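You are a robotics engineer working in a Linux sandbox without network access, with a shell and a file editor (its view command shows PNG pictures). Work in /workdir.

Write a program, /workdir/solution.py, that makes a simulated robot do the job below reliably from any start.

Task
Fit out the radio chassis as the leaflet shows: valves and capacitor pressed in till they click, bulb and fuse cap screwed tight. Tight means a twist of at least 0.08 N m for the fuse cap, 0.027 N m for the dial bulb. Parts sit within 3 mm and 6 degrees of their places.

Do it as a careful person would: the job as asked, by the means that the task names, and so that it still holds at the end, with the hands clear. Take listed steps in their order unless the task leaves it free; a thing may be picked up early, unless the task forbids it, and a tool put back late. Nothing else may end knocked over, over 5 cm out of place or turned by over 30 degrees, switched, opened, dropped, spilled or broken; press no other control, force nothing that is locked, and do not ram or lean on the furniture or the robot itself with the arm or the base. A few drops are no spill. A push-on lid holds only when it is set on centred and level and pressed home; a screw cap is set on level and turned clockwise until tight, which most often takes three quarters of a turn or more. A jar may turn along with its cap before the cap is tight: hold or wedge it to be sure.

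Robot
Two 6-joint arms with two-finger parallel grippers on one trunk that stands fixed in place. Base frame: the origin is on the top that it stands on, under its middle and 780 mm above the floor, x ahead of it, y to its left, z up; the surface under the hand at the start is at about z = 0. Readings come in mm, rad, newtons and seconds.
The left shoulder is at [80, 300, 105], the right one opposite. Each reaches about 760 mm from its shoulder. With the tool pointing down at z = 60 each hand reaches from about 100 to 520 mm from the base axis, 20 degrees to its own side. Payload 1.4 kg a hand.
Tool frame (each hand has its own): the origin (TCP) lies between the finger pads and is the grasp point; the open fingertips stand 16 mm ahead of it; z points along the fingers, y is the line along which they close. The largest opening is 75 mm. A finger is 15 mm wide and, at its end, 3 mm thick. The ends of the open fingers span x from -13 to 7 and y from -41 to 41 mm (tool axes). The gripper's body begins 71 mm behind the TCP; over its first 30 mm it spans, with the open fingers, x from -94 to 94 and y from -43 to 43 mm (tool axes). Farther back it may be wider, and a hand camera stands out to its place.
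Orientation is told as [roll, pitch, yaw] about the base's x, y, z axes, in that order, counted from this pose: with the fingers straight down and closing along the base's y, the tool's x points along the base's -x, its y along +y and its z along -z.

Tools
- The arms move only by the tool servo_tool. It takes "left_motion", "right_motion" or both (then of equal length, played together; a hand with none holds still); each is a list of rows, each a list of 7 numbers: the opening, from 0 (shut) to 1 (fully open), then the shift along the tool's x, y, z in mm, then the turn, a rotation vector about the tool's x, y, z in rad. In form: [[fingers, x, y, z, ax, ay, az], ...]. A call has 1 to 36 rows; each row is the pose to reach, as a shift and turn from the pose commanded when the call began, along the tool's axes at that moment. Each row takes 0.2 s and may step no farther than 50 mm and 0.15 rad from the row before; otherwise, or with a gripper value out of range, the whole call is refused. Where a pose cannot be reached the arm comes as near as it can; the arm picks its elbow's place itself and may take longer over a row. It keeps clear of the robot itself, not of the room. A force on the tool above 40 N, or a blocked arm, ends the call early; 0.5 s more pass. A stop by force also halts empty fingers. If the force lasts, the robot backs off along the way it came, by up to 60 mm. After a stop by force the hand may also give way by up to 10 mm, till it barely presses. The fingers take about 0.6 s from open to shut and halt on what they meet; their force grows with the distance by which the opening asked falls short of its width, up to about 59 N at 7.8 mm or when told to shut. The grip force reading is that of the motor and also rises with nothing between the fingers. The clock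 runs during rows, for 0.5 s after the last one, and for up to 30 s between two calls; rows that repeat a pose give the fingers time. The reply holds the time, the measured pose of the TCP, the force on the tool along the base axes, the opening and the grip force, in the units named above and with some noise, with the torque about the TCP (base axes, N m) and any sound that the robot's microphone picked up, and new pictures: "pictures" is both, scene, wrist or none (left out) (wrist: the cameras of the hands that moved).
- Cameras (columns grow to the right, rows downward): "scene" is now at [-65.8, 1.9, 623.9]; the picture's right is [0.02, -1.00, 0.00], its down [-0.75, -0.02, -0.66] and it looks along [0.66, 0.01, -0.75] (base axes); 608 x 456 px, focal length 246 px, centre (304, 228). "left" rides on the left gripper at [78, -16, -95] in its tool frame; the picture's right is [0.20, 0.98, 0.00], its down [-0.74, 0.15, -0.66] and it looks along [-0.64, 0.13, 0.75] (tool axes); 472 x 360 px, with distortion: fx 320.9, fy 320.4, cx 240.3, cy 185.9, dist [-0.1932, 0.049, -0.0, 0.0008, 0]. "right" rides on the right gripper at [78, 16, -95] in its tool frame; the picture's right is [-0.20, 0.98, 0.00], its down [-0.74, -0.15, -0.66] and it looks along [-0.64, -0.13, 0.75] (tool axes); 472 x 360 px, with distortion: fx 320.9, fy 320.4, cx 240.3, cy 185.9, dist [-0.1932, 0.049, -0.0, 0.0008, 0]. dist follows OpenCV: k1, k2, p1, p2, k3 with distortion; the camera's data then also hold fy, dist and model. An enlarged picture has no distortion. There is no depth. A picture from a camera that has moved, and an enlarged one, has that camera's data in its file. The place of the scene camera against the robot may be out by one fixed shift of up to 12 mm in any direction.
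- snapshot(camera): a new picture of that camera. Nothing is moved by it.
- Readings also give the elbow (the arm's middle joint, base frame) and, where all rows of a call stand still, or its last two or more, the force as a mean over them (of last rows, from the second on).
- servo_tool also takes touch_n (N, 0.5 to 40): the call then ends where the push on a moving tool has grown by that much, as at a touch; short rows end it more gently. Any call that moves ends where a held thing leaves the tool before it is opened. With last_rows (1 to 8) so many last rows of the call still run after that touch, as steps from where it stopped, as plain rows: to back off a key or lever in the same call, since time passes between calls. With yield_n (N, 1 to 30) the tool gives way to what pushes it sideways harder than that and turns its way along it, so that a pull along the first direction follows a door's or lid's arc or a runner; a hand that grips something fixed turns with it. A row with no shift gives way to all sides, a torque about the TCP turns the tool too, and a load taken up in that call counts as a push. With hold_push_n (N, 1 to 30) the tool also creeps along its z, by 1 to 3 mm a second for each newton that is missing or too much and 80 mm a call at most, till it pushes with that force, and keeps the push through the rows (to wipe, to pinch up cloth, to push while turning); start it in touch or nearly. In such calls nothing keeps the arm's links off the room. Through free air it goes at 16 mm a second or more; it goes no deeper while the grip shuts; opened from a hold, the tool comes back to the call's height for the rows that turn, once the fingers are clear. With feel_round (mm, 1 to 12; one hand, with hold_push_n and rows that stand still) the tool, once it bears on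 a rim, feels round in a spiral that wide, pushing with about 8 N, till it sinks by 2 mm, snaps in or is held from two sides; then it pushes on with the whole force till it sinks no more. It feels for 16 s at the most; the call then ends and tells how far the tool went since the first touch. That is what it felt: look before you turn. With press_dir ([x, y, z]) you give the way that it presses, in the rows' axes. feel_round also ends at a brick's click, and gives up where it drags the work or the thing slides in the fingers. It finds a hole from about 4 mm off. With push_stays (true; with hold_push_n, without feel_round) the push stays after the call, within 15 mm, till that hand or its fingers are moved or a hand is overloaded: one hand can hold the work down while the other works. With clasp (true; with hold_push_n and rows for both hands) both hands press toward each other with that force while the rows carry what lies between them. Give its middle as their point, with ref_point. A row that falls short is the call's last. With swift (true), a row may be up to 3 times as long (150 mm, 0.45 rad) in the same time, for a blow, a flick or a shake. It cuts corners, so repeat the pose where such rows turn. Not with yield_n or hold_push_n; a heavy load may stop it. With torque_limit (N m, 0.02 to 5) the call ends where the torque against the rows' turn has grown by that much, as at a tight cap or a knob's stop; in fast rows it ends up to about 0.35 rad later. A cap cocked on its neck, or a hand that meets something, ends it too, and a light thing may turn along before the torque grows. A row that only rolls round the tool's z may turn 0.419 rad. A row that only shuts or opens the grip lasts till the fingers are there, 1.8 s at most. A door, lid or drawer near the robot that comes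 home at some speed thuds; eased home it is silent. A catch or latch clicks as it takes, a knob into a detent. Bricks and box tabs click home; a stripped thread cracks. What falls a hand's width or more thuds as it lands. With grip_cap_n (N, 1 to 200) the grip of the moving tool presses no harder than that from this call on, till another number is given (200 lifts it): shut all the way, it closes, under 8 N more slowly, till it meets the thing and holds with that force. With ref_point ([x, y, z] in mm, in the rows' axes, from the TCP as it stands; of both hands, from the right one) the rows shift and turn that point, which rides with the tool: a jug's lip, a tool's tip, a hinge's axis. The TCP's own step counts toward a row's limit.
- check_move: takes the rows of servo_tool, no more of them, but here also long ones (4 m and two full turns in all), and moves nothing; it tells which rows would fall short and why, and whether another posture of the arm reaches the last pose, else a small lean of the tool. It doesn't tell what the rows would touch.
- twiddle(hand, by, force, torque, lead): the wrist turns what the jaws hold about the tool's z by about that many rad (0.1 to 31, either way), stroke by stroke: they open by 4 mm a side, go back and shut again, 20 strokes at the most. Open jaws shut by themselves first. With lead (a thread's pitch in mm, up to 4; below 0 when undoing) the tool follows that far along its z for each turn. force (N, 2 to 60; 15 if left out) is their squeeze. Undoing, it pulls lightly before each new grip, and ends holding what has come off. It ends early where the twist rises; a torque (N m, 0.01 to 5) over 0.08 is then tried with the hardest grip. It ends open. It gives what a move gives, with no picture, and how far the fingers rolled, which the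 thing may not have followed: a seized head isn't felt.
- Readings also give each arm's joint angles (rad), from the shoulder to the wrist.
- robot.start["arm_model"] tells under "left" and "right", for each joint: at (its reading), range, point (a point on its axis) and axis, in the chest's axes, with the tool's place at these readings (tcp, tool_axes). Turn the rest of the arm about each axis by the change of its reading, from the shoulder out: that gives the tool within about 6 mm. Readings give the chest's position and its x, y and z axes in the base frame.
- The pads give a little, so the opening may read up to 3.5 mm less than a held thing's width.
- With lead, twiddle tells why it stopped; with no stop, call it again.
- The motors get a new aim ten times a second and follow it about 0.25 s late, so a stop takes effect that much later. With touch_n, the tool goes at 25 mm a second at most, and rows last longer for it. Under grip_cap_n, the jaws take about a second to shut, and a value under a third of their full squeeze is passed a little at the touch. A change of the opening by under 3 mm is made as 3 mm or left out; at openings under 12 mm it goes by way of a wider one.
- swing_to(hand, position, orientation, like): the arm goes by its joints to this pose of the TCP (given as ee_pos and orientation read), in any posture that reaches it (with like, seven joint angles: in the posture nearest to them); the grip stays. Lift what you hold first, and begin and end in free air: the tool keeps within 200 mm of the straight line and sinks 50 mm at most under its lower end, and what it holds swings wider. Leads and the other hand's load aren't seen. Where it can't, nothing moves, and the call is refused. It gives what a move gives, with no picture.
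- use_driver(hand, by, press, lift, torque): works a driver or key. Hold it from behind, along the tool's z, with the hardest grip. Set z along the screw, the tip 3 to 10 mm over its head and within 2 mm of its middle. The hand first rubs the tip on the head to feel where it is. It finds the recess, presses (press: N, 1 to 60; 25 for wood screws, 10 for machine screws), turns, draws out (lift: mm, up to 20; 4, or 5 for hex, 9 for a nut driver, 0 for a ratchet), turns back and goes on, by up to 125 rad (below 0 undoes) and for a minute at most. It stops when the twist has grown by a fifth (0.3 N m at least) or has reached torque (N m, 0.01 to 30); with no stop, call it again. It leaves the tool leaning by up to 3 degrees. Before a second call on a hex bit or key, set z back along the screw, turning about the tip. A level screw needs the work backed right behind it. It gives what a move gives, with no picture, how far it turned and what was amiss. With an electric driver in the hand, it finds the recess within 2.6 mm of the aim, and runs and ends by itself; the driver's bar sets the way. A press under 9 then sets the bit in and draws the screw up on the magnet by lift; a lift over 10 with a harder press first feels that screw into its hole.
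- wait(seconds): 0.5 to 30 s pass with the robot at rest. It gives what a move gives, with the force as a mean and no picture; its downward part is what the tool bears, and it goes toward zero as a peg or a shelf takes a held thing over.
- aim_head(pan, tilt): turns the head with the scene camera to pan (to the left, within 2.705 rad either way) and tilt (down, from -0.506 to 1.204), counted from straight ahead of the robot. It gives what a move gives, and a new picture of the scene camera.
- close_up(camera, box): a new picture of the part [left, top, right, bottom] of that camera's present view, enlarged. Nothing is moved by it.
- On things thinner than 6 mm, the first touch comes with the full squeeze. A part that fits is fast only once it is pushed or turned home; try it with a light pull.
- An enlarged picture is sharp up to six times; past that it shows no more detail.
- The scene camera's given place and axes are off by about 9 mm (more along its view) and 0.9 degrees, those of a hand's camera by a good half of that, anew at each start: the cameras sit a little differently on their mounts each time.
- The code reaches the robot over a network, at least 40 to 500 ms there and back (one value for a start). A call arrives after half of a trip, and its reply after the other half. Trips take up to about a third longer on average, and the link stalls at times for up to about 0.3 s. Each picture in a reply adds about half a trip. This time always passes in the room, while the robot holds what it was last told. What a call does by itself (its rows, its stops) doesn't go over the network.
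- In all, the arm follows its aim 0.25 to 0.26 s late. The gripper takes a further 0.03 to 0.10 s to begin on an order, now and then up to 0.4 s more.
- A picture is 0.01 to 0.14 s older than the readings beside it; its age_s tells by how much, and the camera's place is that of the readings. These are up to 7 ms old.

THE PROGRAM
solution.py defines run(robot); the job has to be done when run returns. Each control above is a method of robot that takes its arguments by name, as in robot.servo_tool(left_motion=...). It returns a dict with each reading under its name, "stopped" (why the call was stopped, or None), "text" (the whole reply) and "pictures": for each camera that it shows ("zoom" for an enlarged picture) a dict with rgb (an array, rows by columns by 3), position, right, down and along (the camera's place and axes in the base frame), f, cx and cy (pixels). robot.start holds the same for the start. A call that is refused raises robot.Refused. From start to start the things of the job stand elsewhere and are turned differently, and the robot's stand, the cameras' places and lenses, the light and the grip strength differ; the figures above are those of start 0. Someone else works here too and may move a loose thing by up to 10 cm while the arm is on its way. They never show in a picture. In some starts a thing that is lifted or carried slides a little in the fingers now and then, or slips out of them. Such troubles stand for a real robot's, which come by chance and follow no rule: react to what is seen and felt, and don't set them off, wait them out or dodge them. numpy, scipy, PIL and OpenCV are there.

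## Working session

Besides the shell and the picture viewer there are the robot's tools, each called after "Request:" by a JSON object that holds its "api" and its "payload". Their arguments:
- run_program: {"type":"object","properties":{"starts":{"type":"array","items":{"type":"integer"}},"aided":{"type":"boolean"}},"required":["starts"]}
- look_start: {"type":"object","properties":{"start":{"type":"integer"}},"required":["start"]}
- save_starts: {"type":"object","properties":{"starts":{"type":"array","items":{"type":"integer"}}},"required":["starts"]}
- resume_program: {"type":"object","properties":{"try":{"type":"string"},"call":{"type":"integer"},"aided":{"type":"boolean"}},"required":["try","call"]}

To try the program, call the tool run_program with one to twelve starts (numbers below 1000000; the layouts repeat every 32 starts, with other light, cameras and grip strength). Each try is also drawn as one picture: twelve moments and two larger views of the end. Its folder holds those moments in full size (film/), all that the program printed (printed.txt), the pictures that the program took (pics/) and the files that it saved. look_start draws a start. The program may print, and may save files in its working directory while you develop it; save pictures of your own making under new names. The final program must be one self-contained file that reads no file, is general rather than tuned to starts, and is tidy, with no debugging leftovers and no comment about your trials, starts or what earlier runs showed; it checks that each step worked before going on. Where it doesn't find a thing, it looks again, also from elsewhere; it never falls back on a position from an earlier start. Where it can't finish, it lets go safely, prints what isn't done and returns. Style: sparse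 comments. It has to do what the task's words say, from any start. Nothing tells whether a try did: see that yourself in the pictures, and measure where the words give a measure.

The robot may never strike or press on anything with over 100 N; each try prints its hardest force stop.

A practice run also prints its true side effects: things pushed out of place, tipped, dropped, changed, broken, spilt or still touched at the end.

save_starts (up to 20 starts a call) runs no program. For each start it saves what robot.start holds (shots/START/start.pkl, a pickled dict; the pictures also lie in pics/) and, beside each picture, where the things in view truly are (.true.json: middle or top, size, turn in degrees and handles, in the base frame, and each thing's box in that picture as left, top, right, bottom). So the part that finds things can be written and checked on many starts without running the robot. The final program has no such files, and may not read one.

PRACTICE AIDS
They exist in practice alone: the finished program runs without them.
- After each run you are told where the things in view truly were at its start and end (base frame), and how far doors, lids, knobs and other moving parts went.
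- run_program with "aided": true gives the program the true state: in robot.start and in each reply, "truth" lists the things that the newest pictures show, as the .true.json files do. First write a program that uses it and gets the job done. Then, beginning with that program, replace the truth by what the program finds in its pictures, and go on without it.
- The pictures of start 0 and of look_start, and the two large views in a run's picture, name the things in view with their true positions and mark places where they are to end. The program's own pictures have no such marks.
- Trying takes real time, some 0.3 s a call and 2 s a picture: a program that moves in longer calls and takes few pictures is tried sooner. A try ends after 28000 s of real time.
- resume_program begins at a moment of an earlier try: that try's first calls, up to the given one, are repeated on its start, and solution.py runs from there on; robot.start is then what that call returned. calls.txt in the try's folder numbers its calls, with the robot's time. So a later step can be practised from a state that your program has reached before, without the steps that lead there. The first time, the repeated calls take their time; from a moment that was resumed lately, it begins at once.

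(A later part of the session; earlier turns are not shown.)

Request:
{"api": "run_program", "payload": {"starts": [3,13], "aided": true}}

```text
start 3: the program crashed; ended at 307 s after 165 calls; force stops 0; side effects: none; picture: runs/008_start3/film.png
truly, at the start (base frame, mm): radio chassis middle [384.0, 20.0, 59.0], turned -90.0 degrees; screening can middle [390.0, 235.0, 44.0], turned -90.0 degrees; screening can middle [368.0, -199.0, 44.0], turned 169.0 degrees; silver coil middle [405.0, 357.0, 37.0], turned 137.0 degrees; copper coil middle [422.0, -288.0, 37.0], turned -19.0 degrees; fuse cartridge middle [276.0, -166.0, 27.0], turned -63.0 degrees; small valve middle [254.0, 193.0, 16.0], turned -139.0 degrees; small valve middle [574.0, 262.0, 11.0], turned -28.0 degrees; small valve middle [448.0, 319.0, 20.0], turned 10.0 degrees; large valve middle [465.0, 235.0, 55.0], turned -90.0 degrees; red valve middle [451.0, -177.0, 24.0], turned 100.0 degrees; blue capacitor middle [425.0, -344.0, 24.0], turned -149.0 degrees; fuse cap middle [352.0, -309.0, 24.0], turned -168.0 degrees; dial bulb middle [504.0, -310.0, 17.0], turned 61.0 degrees; rechargeable battery middle [300.0, -440.0, 25.0], turned -71.0 degrees; number wheel middle [505.0, -470.0, 52.0], turned to 0.0 degrees (shut 0.0, open 270.0)
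truly, at the end (base frame, mm): radio chassis middle [384.0, 20.0, 59.0], turned -90.0 degrees; screening can middle [390.0, 235.0, 44.0], turned -90.0 degrees; screening can middle [219.0, 412.0, 35.0], turned -3.0 degrees; silver coil middle [405.0, 357.0, 37.0], turned 137.0 degrees; copper coil middle [422.0, -288.0, 37.0], turned -19.0 degrees; small valve middle [254.0, 193.0, 16.0], turned -139.0 degrees; small valve middle [574.0, 262.0, 11.0], turned -28.0 degrees; small valve middle [448.0, 319.0, 20.0], turned 10.0 degrees; large valve middle [465.0, 235.0, 55.0], turned -90.0 degrees; red valve middle [451.0, -177.0, 24.0], turned 100.0 degrees; blue capacitor middle [182.0, -177.0, 15.0], turned 45.0 degrees; fuse cap middle [437.0, -110.0, 92.0], turned -145.0 degrees; dial bulb middle [504.0, -310.0, 17.0], turned 61.0 degrees; battery middle [240.0, -440.0, 25.0], turned -48.0 degrees; radio board middle [390.0, 20.0, 9.0], turned -90.0 degrees; battery middle [240.0, -485.0, 25.0], turned 161.0 degrees
truly, parts that move: number wheel turns from 0 (shut) to 270 (open) degrees: 0 at the start, 0 to 0 on the way, 0 at the end
 for the strokes F=[-2.3, -0.6, -0.4] M=[-0.05, -0.03, -0.01] open=25.8 grip=26.1 T=[  49.38 -141.56  117.85] fingers rolled: 0.052 | strokes: 3 | stopped: the arm has no room for the strokes
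   part 0.85 [ 4.1  -2.06 20.54] [0.01 0.02] [('fuse cap', [439.0, -117.0, 94.0], 151.0, 1)]
  [twiddle] t=269.5 stop=the grip shut on nothing F=[-0.9, 0.0, 0.3] M=[0.05, -0.01, 0.02] open=0.0 grip=16.9 T=[  46.89 -148.99  116.57] fingers rolled: 0.035 | strokes: 2 | stopped: the grip shut on nothing
   part 0.18 [ 2.   -1.74 14.16] [0.02 0.03] [('fuse cap', [437.0, -110.0, 92.0], -135.0, 5)]
  END 0.15 [ 0.03  0.95 17.87] [ 0.01 -0.03]
capacitor right cost 1.7 tilt -90 to [-230.04 -173.96   15.05] [ 0.71 -0.71  0.  ]
  pre 0.91 [-0.61  3.28  1.46] [-0.47 -0.26 -0.06]
  [at] t=286.6 stop=None F=[1.5, -0.4, 1.1] M=[0.04, 0.05, 0.02] open=44.1 grip=0.0 T=[  28.33 -350.57   31.1 ] right joints allow a turn about the tool's z of: [1.047, -2.967]
  [shut] t=287.7 stop=None F=[1.9, -0.7, 2.4] M=[-0.01, 0.01, -0.01] open=28.7 grip=52.8 T=[  28.24 -350.87   31.01] right joints allow a turn about the tool's z of: [1.047, -2.967]
  [lifted] t=289.5 stop=None F=[0.3, -0.3, -3.0] M=[-0.01, -0.01, -0.01] open=28.7 grip=52.7 T=[  28.67 -350.35   58.06] right joints allow a turn about the tool's z of: [1.047, -2.967]
  in hand 0.9 foot moved [-0.58  0.4  -1.56] axis [ 1.   -0.    0.01] 0.5489273577005881
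  in hand 0.88 foot moved [-0.02  0.14  0.29] axis [ 1.   -0.    0.01] 0.3172704059189739
  [down] t=301.5 stop=None F=[-0.3, -0.5, 17.0] M=[0.22, 0.33, 0.08] open=28.7 grip=52.9 T=[-196.15 -208.07   20.6 ] right joints allow a turn about the tool's z of: [3.84, -0.524]
  [open] t=304.3 stop=None F=[-0.9, -0.4, -0.1] M=[-0.01, 0.01, 0.01] open=38.8 grip=0.1 T=[-195.46 -207.87   21.7 ] right joints allow a turn about the tool's z of: [3.84, -0.524]
capacitor right cost 2.8 tilt 62 to [-206.   66.    0.] [0. 0. 1.]
Traceback (most recent call last):
  File "solution.py", line 999, in run
    J.do(min(ps,key=lambda p:abs(p['T'][1,3]-200)),name)
    ~~~~^^^^^^^^^^^^^^^^^^^^^^^^^^^^^^^^^^^^^^^^^^^^^^^^
  File "solution.py", line 966, in do
    H=self.pick(p,A,m.hold,m.pick,w,200)
  File "<string>", line 120, in pick
  File "<string>", line 51, in go
AssertionError: no route

start 13: the program crashed; ended at 312 s after 237 calls; force stops 0; side effects: rad valve2 is still touched; picture: runs/008_start13/film.png
truly, at the start (base frame, mm): radio chassis middle [384.0, 70.0, 59.0], turned -90.0 degrees; screening can middle [390.0, 271.0, 44.0], turned 106.0 degrees; screening can middle [379.0, 366.0, 44.0], turned 179.0 degrees; screening can middle [390.0, -145.0, 44.0], turned -90.0 degrees; silver coil middle [557.0, 388.0, 13.0], turned 97.0 degrees; copper coil middle [221.0, -154.0, 13.0], turned 54.0 degrees; fuse cartridge middle [322.0, -124.0, 27.0], turned -39.0 degrees; small valve middle [258.0, 182.0, 16.0], turned 151.0 degrees; small valve middle [249.0, 339.0, 15.0], turned 142.0 degrees; large valve middle [465.0, 285.0, 55.0], turned -90.0 degrees; red valve middle [465.0, -145.0, 49.0], turned -90.0 degrees; blue capacitor middle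 [427.0, -319.0, 21.0], turned -126.0 degrees; fuse cap middle [333.0, -334.0, 15.0], turned -166.0 degrees; dial bulb middle [274.0, -231.0, 17.0], turned -79.0 degrees; rechargeable battery middle [300.0, -390.0, 25.0], turned -71.0 degrees; number wheel middle [505.0, -420.0, 52.0], turned to 0.0 degrees (shut 0.0, open 270.0)
truly, at the end (base frame, mm): radio chassis middle [383.0, 70.0, 59.0], turned -90.0 degrees; screening can middle [390.0, 271.0, 44.0], turned 107.0 degrees; screening can middle [379.0, 366.0, 44.0], turned 179.0 degrees; screening can middle [390.0, -145.0, 44.0], turned -90.0 degrees; silver coil middle [557.0, 388.0, 13.0], turned 97.0 degrees; copper coil middle [221.0, -154.0, 13.0], turned 54.0 degrees; small valve middle [258.0, 183.0, 16.0], turned 150.0 degrees; small valve middle [261.0, 483.0, 11.0], turned -124.0 degrees; small valve middle [248.0, 340.0, 45.0], turned 134.0 degrees; large valve middle [465.0, 285.0, 55.0], turned -90.0 degrees; red valve middle [465.0, -145.0, 49.0], turned -90.0 degrees; blue capacitor middle [430.0, 52.0, 91.0], turned -66.0 degrees; fuse cap middle [435.0, -65.0, 90.0], turned -103.0 degrees; dial bulb middle [274.0, -231.0, 17.0], turned -79.0 degrees; rechargeable battery middle [300.0, -390.0, 25.0], turned -71.0 degrees; battery middle [240.0, -390.0, 25.0], turned -48.0 degrees
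truly, parts that move: number wheel turns from 0 (shut) to 270 (open) degrees: 0 at the start, 0 to 0 on the way, 0 at the end
ne F=[1.0, 0.2, 13.6] M=[-0.24, 0.3, 0.04] open=29.0 grip=55.2 T=[ 37.54 -18.85 109.46] right joints allow a turn about the tool's z of: [2.094, -2.094]
  [push 18] t=288.3 stop=None F=[-2.8, -3.3, 19.7] M=[-0.29, 0.28, 0.03] open=29.0 grip=55.2 T=[ 37.61 -19.29 107.73] right joints allow a turn about the tool's z of: [2.094, -2.094]
  [push 24] t=290.6 stop=None F=[-5.5, -6.6, 22.9] M=[-0.21, 0.23, 0.01] open=29.0 grip=55.4 T=[ 37.8  -18.95 105.48] right joints allow a turn about the tool's z of: [2.094, -2.094] | heard: snap
  [relax] t=292.8 stop=None F=[-4.9, -5.1, 5.1] M=[0.11, -0.01, 0.04] open=29.0 grip=55.2 T=[ 38.14 -18.66 108.78] right joints allow a turn about the tool's z of: [2.094, -2.094]
  seated chassis 0.77 tool err [ 1.18 -0.72  1.3 ] part 0.70 slid [-0.39  0.01  0.2 ] 0.2 deg FOOT [ 1.95  1.62 -0.32] [-0.02 -0.02] F [-4.9, -5.1, 5.1]
  [open] t=295.4 stop=None F=[2.8, 2.2, 2.3] M=[0.0, 0.01, -0.01] open=38.0 grip=0.0 T=[ 37.83 -19.15 109.29] right joints allow a turn about the tool's z of: [2.094, -2.094]
  END 0.76 [ 0.95 -0.03  0.62] [-0.03 -0.  ]
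small valve left cost 1.7 tilt -90 to [-259.92   11.08   10.7 ] [0.71 0.71 0.  ]
  pre 0.67 [-2.41  0.93  0.24] [ 0.09 -0.2  -0.01]
  [at] t=309.1 stop=None F=[-0.5, -1.5, -2.2] M=[-0.02, -0.02, 0.05] open=35.0 grip=0.0 T=[-146.09  270.28   23.52] left joints allow a turn about the tool's z of: [2.443, -1.92]
  [shut] t=310.2 stop=None F=[0.3, 0.0, -0.2] M=[-0.05, -0.04, 0.02] open=20.5 grip=55.4 T=[-145.37  270.38   24.24] left joints allow a turn about the tool's z of: [2.443, -1.92]
  [lifted] t=311.9 stop=None F=[1.5, 1.5, -1.8] M=[-0.03, -0.05, 0.0] open=20.5 grip=55.0 T=[-145.23  270.13   54.07] left joints allow a turn about the tool's z of: [2.443, -1.92]
  in hand 0.53 foot moved [ 0.04 -0.4  -1.67] axis [1.   0.01 0.  ] 0.5223165885666363
Traceback (most recent call last):
  File "solution.py", line 999, in run
    J.do(min(ps,key=lambda p:abs(p['T'][1,3]-200)),name)
    ~~~~^^^^^^^^^^^^^^^^^^^^^^^^^^^^^^^^^^^^^^^^^^^^^^^^
  File "solution.py", line 970, in do
    self.go(A,at(25),(kind,H),p);H=self.in_hand(A,kind,H);A.glide(at(4));A.glide(at(-1.5),step=2.5);self.tell(A,'down')
    ~~~~~~~^^^^^^^^^^^^^^^^^^^^^
  File "<string>", line 51, in go
AssertionError: no route
```

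```bash
cd /workdir && ls && wc -l src/*.py exp4.py exp5.py
```

```text
__pycache__
build.sh
cal2.py
cal3.py
cal_chassis.py
cal_coil.py
cal_fing.py
cal_fing2.py
cal_fing3.py
cal_parts.py
cal_parts2.py
exp1.py
exp2.py
exp3.py
exp4.py
exp5.py
exp_base.py
f.sh
layouts.py
lib.py
lib_old.py
mont.py
pics
runs
shots
show_parts.py
solution.py
src
src_old
start0
t_plan.py
tmp
tools.py
  234 src/arm.py
   44 src/chassis.py
   20 src/dev.py
  143 src/kin.py
  155 src/model.py
  116 src/plan.py
  213 src/vis.py
  169 exp4.py
  119 exp5.py
 1213 total
```

```bash
cd /workdir && cat src/kin.py src/vis.py
```

```text
"""Fits out the radio chassis: finds each part, stands it up if need be, and sets it in its socket."""
import cv2
import numpy as np
from scipy.spatial import ConvexHull
from scipy.spatial.transform import Rotation as Rot

cv2.setNumThreads(1)

# ---------------------------------------------------------------- geometry

UP = np.array([0.0, 0.0, 1.0])
DOWN = np.diag([-1.0, 1.0, -1.0])


def unit(v):
    v = np.asarray(v, float)
    return v / np.maximum(np.linalg.norm(v, axis=-1, keepdims=True), 1e-12)


def rot(v):
    return Rot.from_rotvec(v).as_matrix()


def about(axis, angle):
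    """Turns about the x, y or z axis, as 4 x 4 matrices."""
    T = np.zeros(np.shape(angle) + (4, 4)) + np.eye(4)
    i, j = (axis + 1) % 3, (axis + 2) % 3
    T[..., i, i] = T[..., j, j] = np.cos(angle)
    T[..., j, i] = np.sin(angle)
    T[..., i, j] = -np.sin(angle)
    return T


def pose(R, p):
    T = np.eye(4)
    T[:3, :3], T[:3, 3] = R, p
    return T


def shift(p):
    T = np.zeros(np.shape(p)[:-1] + (4, 4)) + np.eye(4)
    T[..., :3, 3] = p
    return T


def inv(T):
    return np.linalg.inv(T)


def apply(T, P):
    P = np.asarray(P, float)
    return P @ np.swapaxes(T[..., :3, :3], -1, -2) + (T[..., None, :3, 3] if T.ndim > 2 and P.ndim > 1 else T[..., :3, 3])


def shifted(x):
    return pose(rot(x[3:6]), x[:3])


def twist_of(T):
    return np.r_[T[:3, 3], Rot.from_matrix(T[:3, :3]).as_rotvec()]


def between(A, B, share):
    return A @ shifted(share * twist_of(inv(A) @ B))


def angle_between(a, b):
    return np.arccos(np.clip((unit(a) * unit(b)).sum(-1), -1, 1))


def turn_to(a, b):
    """The least turn that takes direction a to b."""
    return pose(rot(unit(np.cross(a, b)) * angle_between(a, b)), [0, 0, 0])


def corners(lo, hi):
    return np.array([[x, y, z] for x in (lo[0], hi[0]) for y in (lo[1], hi[1]) for z in (lo[2], hi[2])], float)


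def heading(azimuth, lean, roll=0.0):
    """Tool axes that lean from straight down toward the azimuth, the camera underneath."""
    return rot([0, 0, azimuth]) @ rot([0, -lean, 0]) @ DOWN @ rot([0, 0, roll])


class Block:
    """A convex body, for hiding what lies behind it."""

    def __init__(self, points):
        hull = ConvexHull(points)
        self.points = hull.points[hull.vertices]
        self.planes = np.unique(hull.equations.round(4), axis=0)
        self.centre = (self.points.max(0) + self.points.min(0)) / 2
        self.radius = np.linalg.norm(self.points - self.centre, axis=1).max()

    def hides(self, P, eye, grow):
        d = eye - P
        t = np.clip(((self.centre - P) * d).sum(1) / (d * d).sum(1), 0, 1)
        near = np.linalg.norm(P + t[:, None] * d - self.centre, axis=1) < self.radius + grow
        hit = np.zeros(len(P), bool)
        if near.any():
            out = P[near] @ self.planes[:, :3].T + self.planes[:, 3] - grow
            rate = d[near] @ self.planes[:, :3].T
            t = -out / np.where(np.abs(rate) < 1e-9, 1e-9, rate)
            enter = np.where(rate < 0, t, 0).max(1)
            leave = np.where(rate >= 0, t, 1).min(1)
            hit[near] = np.maximum(enter, 0) < np.minimum(leave, 1)
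        return hit


class Solid:
    """A box, or with two half sizes a cylinder, to keep clear of."""

    def __init__(self, T, half):
        self.back, self.half = inv(T).astype(np.float32), np.array(half, np.float32)

    def distance(self, P):
        x, y, z = self.back[:3, :3] @ P.reshape(-1, 3).T + self.back[:3, 3:]
        sides = [np.sqrt(x * x + y * y)] if len(self.half) == 2 else [np.abs(x), np.abs(y)]
        d = np.array(sides + [np.abs(z)]) - self.half[:, None]
        return (np.sqrt((np.maximum(d, 0) ** 2).sum(0)) + np.minimum(d.max(0), 0)).reshape(P.shape[:-1])


def box_solid(lo, hi, T=np.eye(4)):
    return Solid(T @ shift((np.array(lo) + hi) / 2), (np.array(hi) - lo) / 2)


def rod_solid(a, b, radius):
    return Solid(shift((a + b) / 2) @ turn_to(UP, b - a + 1e-6), [radius, np.linalg.norm(b - a) / 2])


def clearance(groups, solids, enough):
    """The least gap to any solid, for groups of balls (centres for each alternative, radii)."""
    gap = np.full(len(groups[0][0]), float(enough))
    for P, radii in groups:
        P = P.astype(np.float32)
        middle = P.mean(1)
        size = (np.linalg.norm(P[0] - middle[0], axis=1) + radii).max()
        for solid in solids:
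            near = (solid.distance(middle) - size < gap) & (gap > -8)
            if near.any():
                gap[near] = np.minimum(gap[near], (solid.distance(P[near]) - radii).min(1))
    return gap


# ---------------------------------------------------------------- pictures

def camera_pose(pic):
    R = np.array([pic['right'], pic['down'], pic['along']], float).T
    return pose(Rot.from_matrix(R).as_matrix(), pic['position'])


class View:
    """An undistorted picture. T is the camera's pose in the chassis frame, given its pose as read."""

    def __init__(self, pic):
        self.rgb = np.asarray(pic['rgb'], np.float32)
        self.h, self.w = self.rgb.shape[:2]
        self.f = pic['f']
        self.c = np.array([pic['cx'], pic['cy']]) - 0.5
        self.given = camera_pose(pic)
        self.T = self.given
        self.tone = np.log(cv2.GaussianBlur(self.rgb, (0, 0), 0.7) + 30)
        self.covers = []
        self.cache = {}

    def pixels(self, Pc):
        return self.c + self.f * Pc[..., :2] / np.maximum(Pc[..., 2:], 1.0)

    def project(self, P):
        return self.pixels(apply(inv(self.T), P))

    def rays(self, uv):
        uv = np.asarray(uv, float)
        return np.concatenate([(uv - self.c) / self.f, np.ones(uv.shape[:-1] + (1,))], -1) @ self.T[:3, :3].T

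    def on_plane(self, uv, z):
        d = self.rays(uv)
        return self.T[:3, 3] + d * ((z - self.T[2, 3]) / np.minimum(d[..., 2:], -1e-6))

    def shows(self, uv, border=2):
        ok = (uv[..., 0] > border) & (uv[..., 0] < self.w - 1 - border)
        ok &= (uv[..., 1] > border) & (uv[..., 1] < self.h - 1 - border)
        return ok

    def lookup(self, image, uv):
        return image[np.clip(uv[..., 1] + 0.5, 0, self.h - 1).astype(int), np.clip(uv[..., 0] + 0.5, 0, self.w - 1).astype(int)]

    def edges_along(self, uv, normal, reach):
        """The strongest edges on each normal: their offsets in pixels and their strengths in 0..1."""
        s = np.arange(-np.ceil(reach) - 2, np.ceil(reach) + 3)
        line = uv[:, None] + s[None, :, None] * normal[:, None]
        along = normal[:, None, ::-1] * [1, -1]
        prof = sum(cv2.remap(self.tone, (line + k * along).astype(np.float32), None, cv2.INTER_LINEAR,
                             borderMode=cv2.BORDER_REPLICATE) for k in (-2, -1, 0, 1, 2)) / 5
        d = prof[:, 2:] - prof[:, :-2]
        grey = d.mean(2, keepdims=True)
        mag = np.sqrt(grey[..., 0] ** 2 + 2 * ((d - grey) ** 2).sum(2))
        a, b, c = mag[:, :-2], mag[:, 1:-1], mag[:, 2:]
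        peak = np.where((b > a) & (b >= c), b, 0)
        at = s[2:-2] + np.clip(0.5 * (a - c) / np.minimum(a - 2 * b + c, -1e-9), -0.5, 0.5)
        best = np.argsort(-peak, 1)[:, :6]
        peak = np.take_along_axis(peak, best, 1)
        return np.take_along_axis(at, best, 1), peak ** 2 / (peak ** 2 + 0.07 ** 2)

    def oriented(self, spread):
        """For each of 12 normal directions, how strong an edge lies within about `spread` pixels."""
        spread = int(round(spread))
        if spread not in self.cache:
            tone = cv2.GaussianBlur(self.tone, (0, 0), 0.8)
            grey = tone.mean(2, keepdims=True)
            tone = grey / 3 ** 0.5 + 2 ** 0.5 * (tone - grey)
            gx, gy = (cv2.Sobel(tone, cv2.CV_32F, *k, scale=0.25) for k in ((1, 0), (0, 1)))
            xx, yy, xy = (cv2.GaussianBlur((p * q).sum(2), (0, 0), 1.0) for p, q in ((gx, gx), (gy, gy), (gx, gy)))
            power, angle = np.hypot(xx - yy, 2 * xy), np.arctan2(2 * xy, xx - yy)
            strength = power / (power + 0.045 ** 2)
            disc = cv2.getStructuringElement(cv2.MORPH_ELLIPSE, (2 * spread + 1,) * 2)
            maps = []
            for k in range(12):
                m = (strength * np.exp(3.0 * (np.cos(angle - k * np.pi / 6) - 1))).astype(np.float32)
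                maps.append(cv2.blur(cv2.dilate(m, disc), (spread // 2 * 2 + 1,) * 2))
            self.cache[spread] = np.stack(maps, -1)
        return self.cache[spread]

    def edge_support(self, uv, tangent, spread):
        k = np.round(np.arctan2(tangent[..., 0], -tangent[..., 1]) * 12 / np.pi).astype(int) % 12
        v = np.clip(uv[..., 1] + 0.5, 0, self.h - 1).astype(int)
        return self.oriented(spread)[v, np.clip(uv[..., 0] + 0.5, 0, self.w - 1).astype(int), k]


def circle(r, z, step, centre=(0, 0)):
    a = np.linspace(0, 2 * np.pi, max(8, int(2 * np.pi * r / step)), endpoint=False)
    out = np.c_[np.cos(a), np.sin(a), 0 * a]
    return r * out + [centre[0], centre[1], z], np.c_[-out[:, 1], out[:, 0], 0 * a], out


def segment(a, b, step):
    a, b = np.asarray(a, float), np.asarray(b, float)
    n = max(1, int(np.linalg.norm(b - a) / step))
    return a + ((np.arange(n) + 0.5) / n)[:, None] * (b - a), np.tile(unit(b - a), (n, 1))


def box_edges(lo, hi, eye, step, rounded=0.0, inner=True):
    """The outline of a box as seen from the eye, and the edges inside it."""
    ends, lines = np.array([np.add(lo, rounded), np.subtract(hi, rounded)], float), []
    for k in range(3):
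        across = [(k + 1) % 3, (k + 2) % 3]
        for sides in ([0, 0], [0, 1], [1, 0], [1, 1]):
            a, b = ends.copy()
            a[across] = b[across] = ends[sides, across]
            out = np.zeros(3)
            out[across] = np.subtract(sides, 0.5)
            facing = ((eye - a) * out > 0).sum()
            if facing == 1:
                normal = np.cross(b - a, eye - a)
                out = normal * np.sign(normal @ out)
            if facing == 1 or (facing and inner):
                lines.append(segment(a + rounded * unit(out), b + rounded * unit(out), step))
    return lines


def lathe_edges(profile, marks, eye, step):
    """Outline of a turned body (profile: height, radius) and its marked circles, as seen from the eye."""
    lines, across, bearing = [], np.hypot(eye[0], eye[1]) + 1e-9, np.arctan2(eye[1], eye[0])
    normals = [unit([z1 - z0, r0 - r1]) for (z0, r0), (z1, r1) in zip(profile, profile[1:])]
    for (z0, r0), (z1, r1), (nr, nz) in zip(profile, profile[1:], normals):
        c = (r0 - nz * (eye[2] - z0) / nr) / across if abs(nr) > 1e-6 else 2
        if abs(c) < 1:
            for a in (bearing + np.arccos(c), bearing - np.arccos(c)):
                lines.append(segment([r0 * np.cos(a), r0 * np.sin(a), z0], [r1 * np.cos(a), r1 * np.sin(a), z1], step))
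    for (z, r), before, after in zip(profile[1:], normals, normals[1:]):
        P, tangent, out = circle(r, z, step)
        radial = out @ eye - r
        one, other = (n[0] * radial + n[1] * (eye[2] - z) > 0 for n in (before, after))
        keep = one | other if z in marks else one ^ other
        lines.append((P[keep], tangent[keep]))
    return lines


def joined(lines):
    return np.vstack([P for P, _ in lines]), np.vstack([t for _, t in lines])


def hidden(P, eye, bodies, grow=-0.4):
    """Which points are covered by any of the bodies, given as (block, its pose)."""
    gone = np.zeros(len(P), bool)
    for block, T in bodies:
        back = inv(T)
        gone |= block.hides(apply(back, P), apply(back, eye), grow)
    return gone


class Fit:
    """Moves model contours onto picture edges, from coarse to fine, under a Gaussian prior.

    sights: (view, contour) pairs, contour(eye, step) giving points and tangents in the body's frame.
    place(x): the body's pose in the camera of each sight. prior(x): whitened residuals.
    """

    def __init__(self, sights, place, prior, x, widths, step=2.0):
        self.x = np.array(x, float)
        for width in widths:
            found = [self.gather(view, contour, T, width, step) for (view, contour), T in zip(sights, place(self.x))]
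            for shrink in (1.0, 1.0, 0.7, 0.7):
                self.step(found, place, prior, width * shrink)
        self.found = [self.gather(view, contour, T, widths[-1], step) for (view, contour), T in zip(sights, place(self.x))]
        self.hits = [(power * np.exp(-0.5 * (at / max(1.0, 0.45 * scale)) ** 2)).max(1, initial=0)
                     for _, _, _, _, at, power, scale in self.found]
        self.count = sum(len(h) for h in self.hits)
        self.score = sum(h.sum() for h in self.hits) / max(self.count, 20)

    @staticmethod
    def gather(view, contour, T, width, step):
        P, tangent = contour(inv(T)[:3, 3], step)
        Pc = apply(T, P)
        uv = view.pixels(Pc)
        d = view.pixels(apply(T, P + 0.1 * tangent)) - uv
        length = np.linalg.norm(d, axis=1)
        ok = view.shows(uv, 3) & (Pc[:, 2] > 20) & (length > 0.025 * view.f / np.maximum(Pc[:, 2], 20))
        if not ok.any():
            return view, P[ok], uv[ok], uv[ok], np.zeros((0, 1)), np.zeros((0, 1)), 1.0
        normal = d[ok, ::-1] * [1, -1] / length[ok, None]
        scale = view.f / np.median(Pc[ok, 2])
        at, power = view.edges_along(uv[ok], normal, max(2.5, 2.5 * width * scale))
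        return view, P[ok], uv[ok], normal, at, power, scale

    def step(self, found, place, prior, width):
        def offsets(x):
            return np.concatenate([((view.pixels(apply(T, P)) - uv) * normal).sum(1)
                                   for (view, P, uv, normal, *_), T in zip(found, place(x))] + [prior(x)])

        now = offsets(self.x)
        aim, weight, start = np.zeros(len(now)), np.ones(len(now)), 0
        for _, P, _, _, at, power, scale in found:
            part = slice(start, start + len(P))
            start += len(P)
            sigma = max(0.8, width * scale)
            w = power * np.exp(-0.5 * ((at - now[part, None]) / sigma) ** 2)
            total = w.sum(1)
            aim[part] = (w * at).sum(1) / (total + 1e-12)
            weight[part] = total / (total + 0.25) / (2 * sigma) ** 2
        J = np.array([(offsets(self.x + 1e-4 * e) - now) / 1e-4 for e in np.eye(len(self.x))]).T
        self.information = (J * weight[:, None]).T @ J + 1e-9 * np.eye(len(self.x))
        self.x = self.x + np.linalg.solve(self.information, J.T @ (weight * (aim - now)))


def whitener(information, slip, wobble):
    return inv(np.linalg.cholesky(inv(information) + np.diag([slip] * 3 + [wobble] * 3) ** 2))


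def box_round(Pc, f, centre, size):
    """The box of a camera's picture that holds these points (camera frame), with a border."""
    uv = centre + f * Pc[:, :2] / np.maximum(Pc[:, 2:], 10)
    half = np.maximum(np.ptp(uv, axis=0) * 0.55 + 6, 0.085 * np.array(size))
    half = min((half / size).max(), 0.5) * np.array(size)
    middle = np.clip((uv.max(0) + uv.min(0)) / 2, half, size - half)
    return [float(v) for v in np.r_[middle - half, middle + half]]
```

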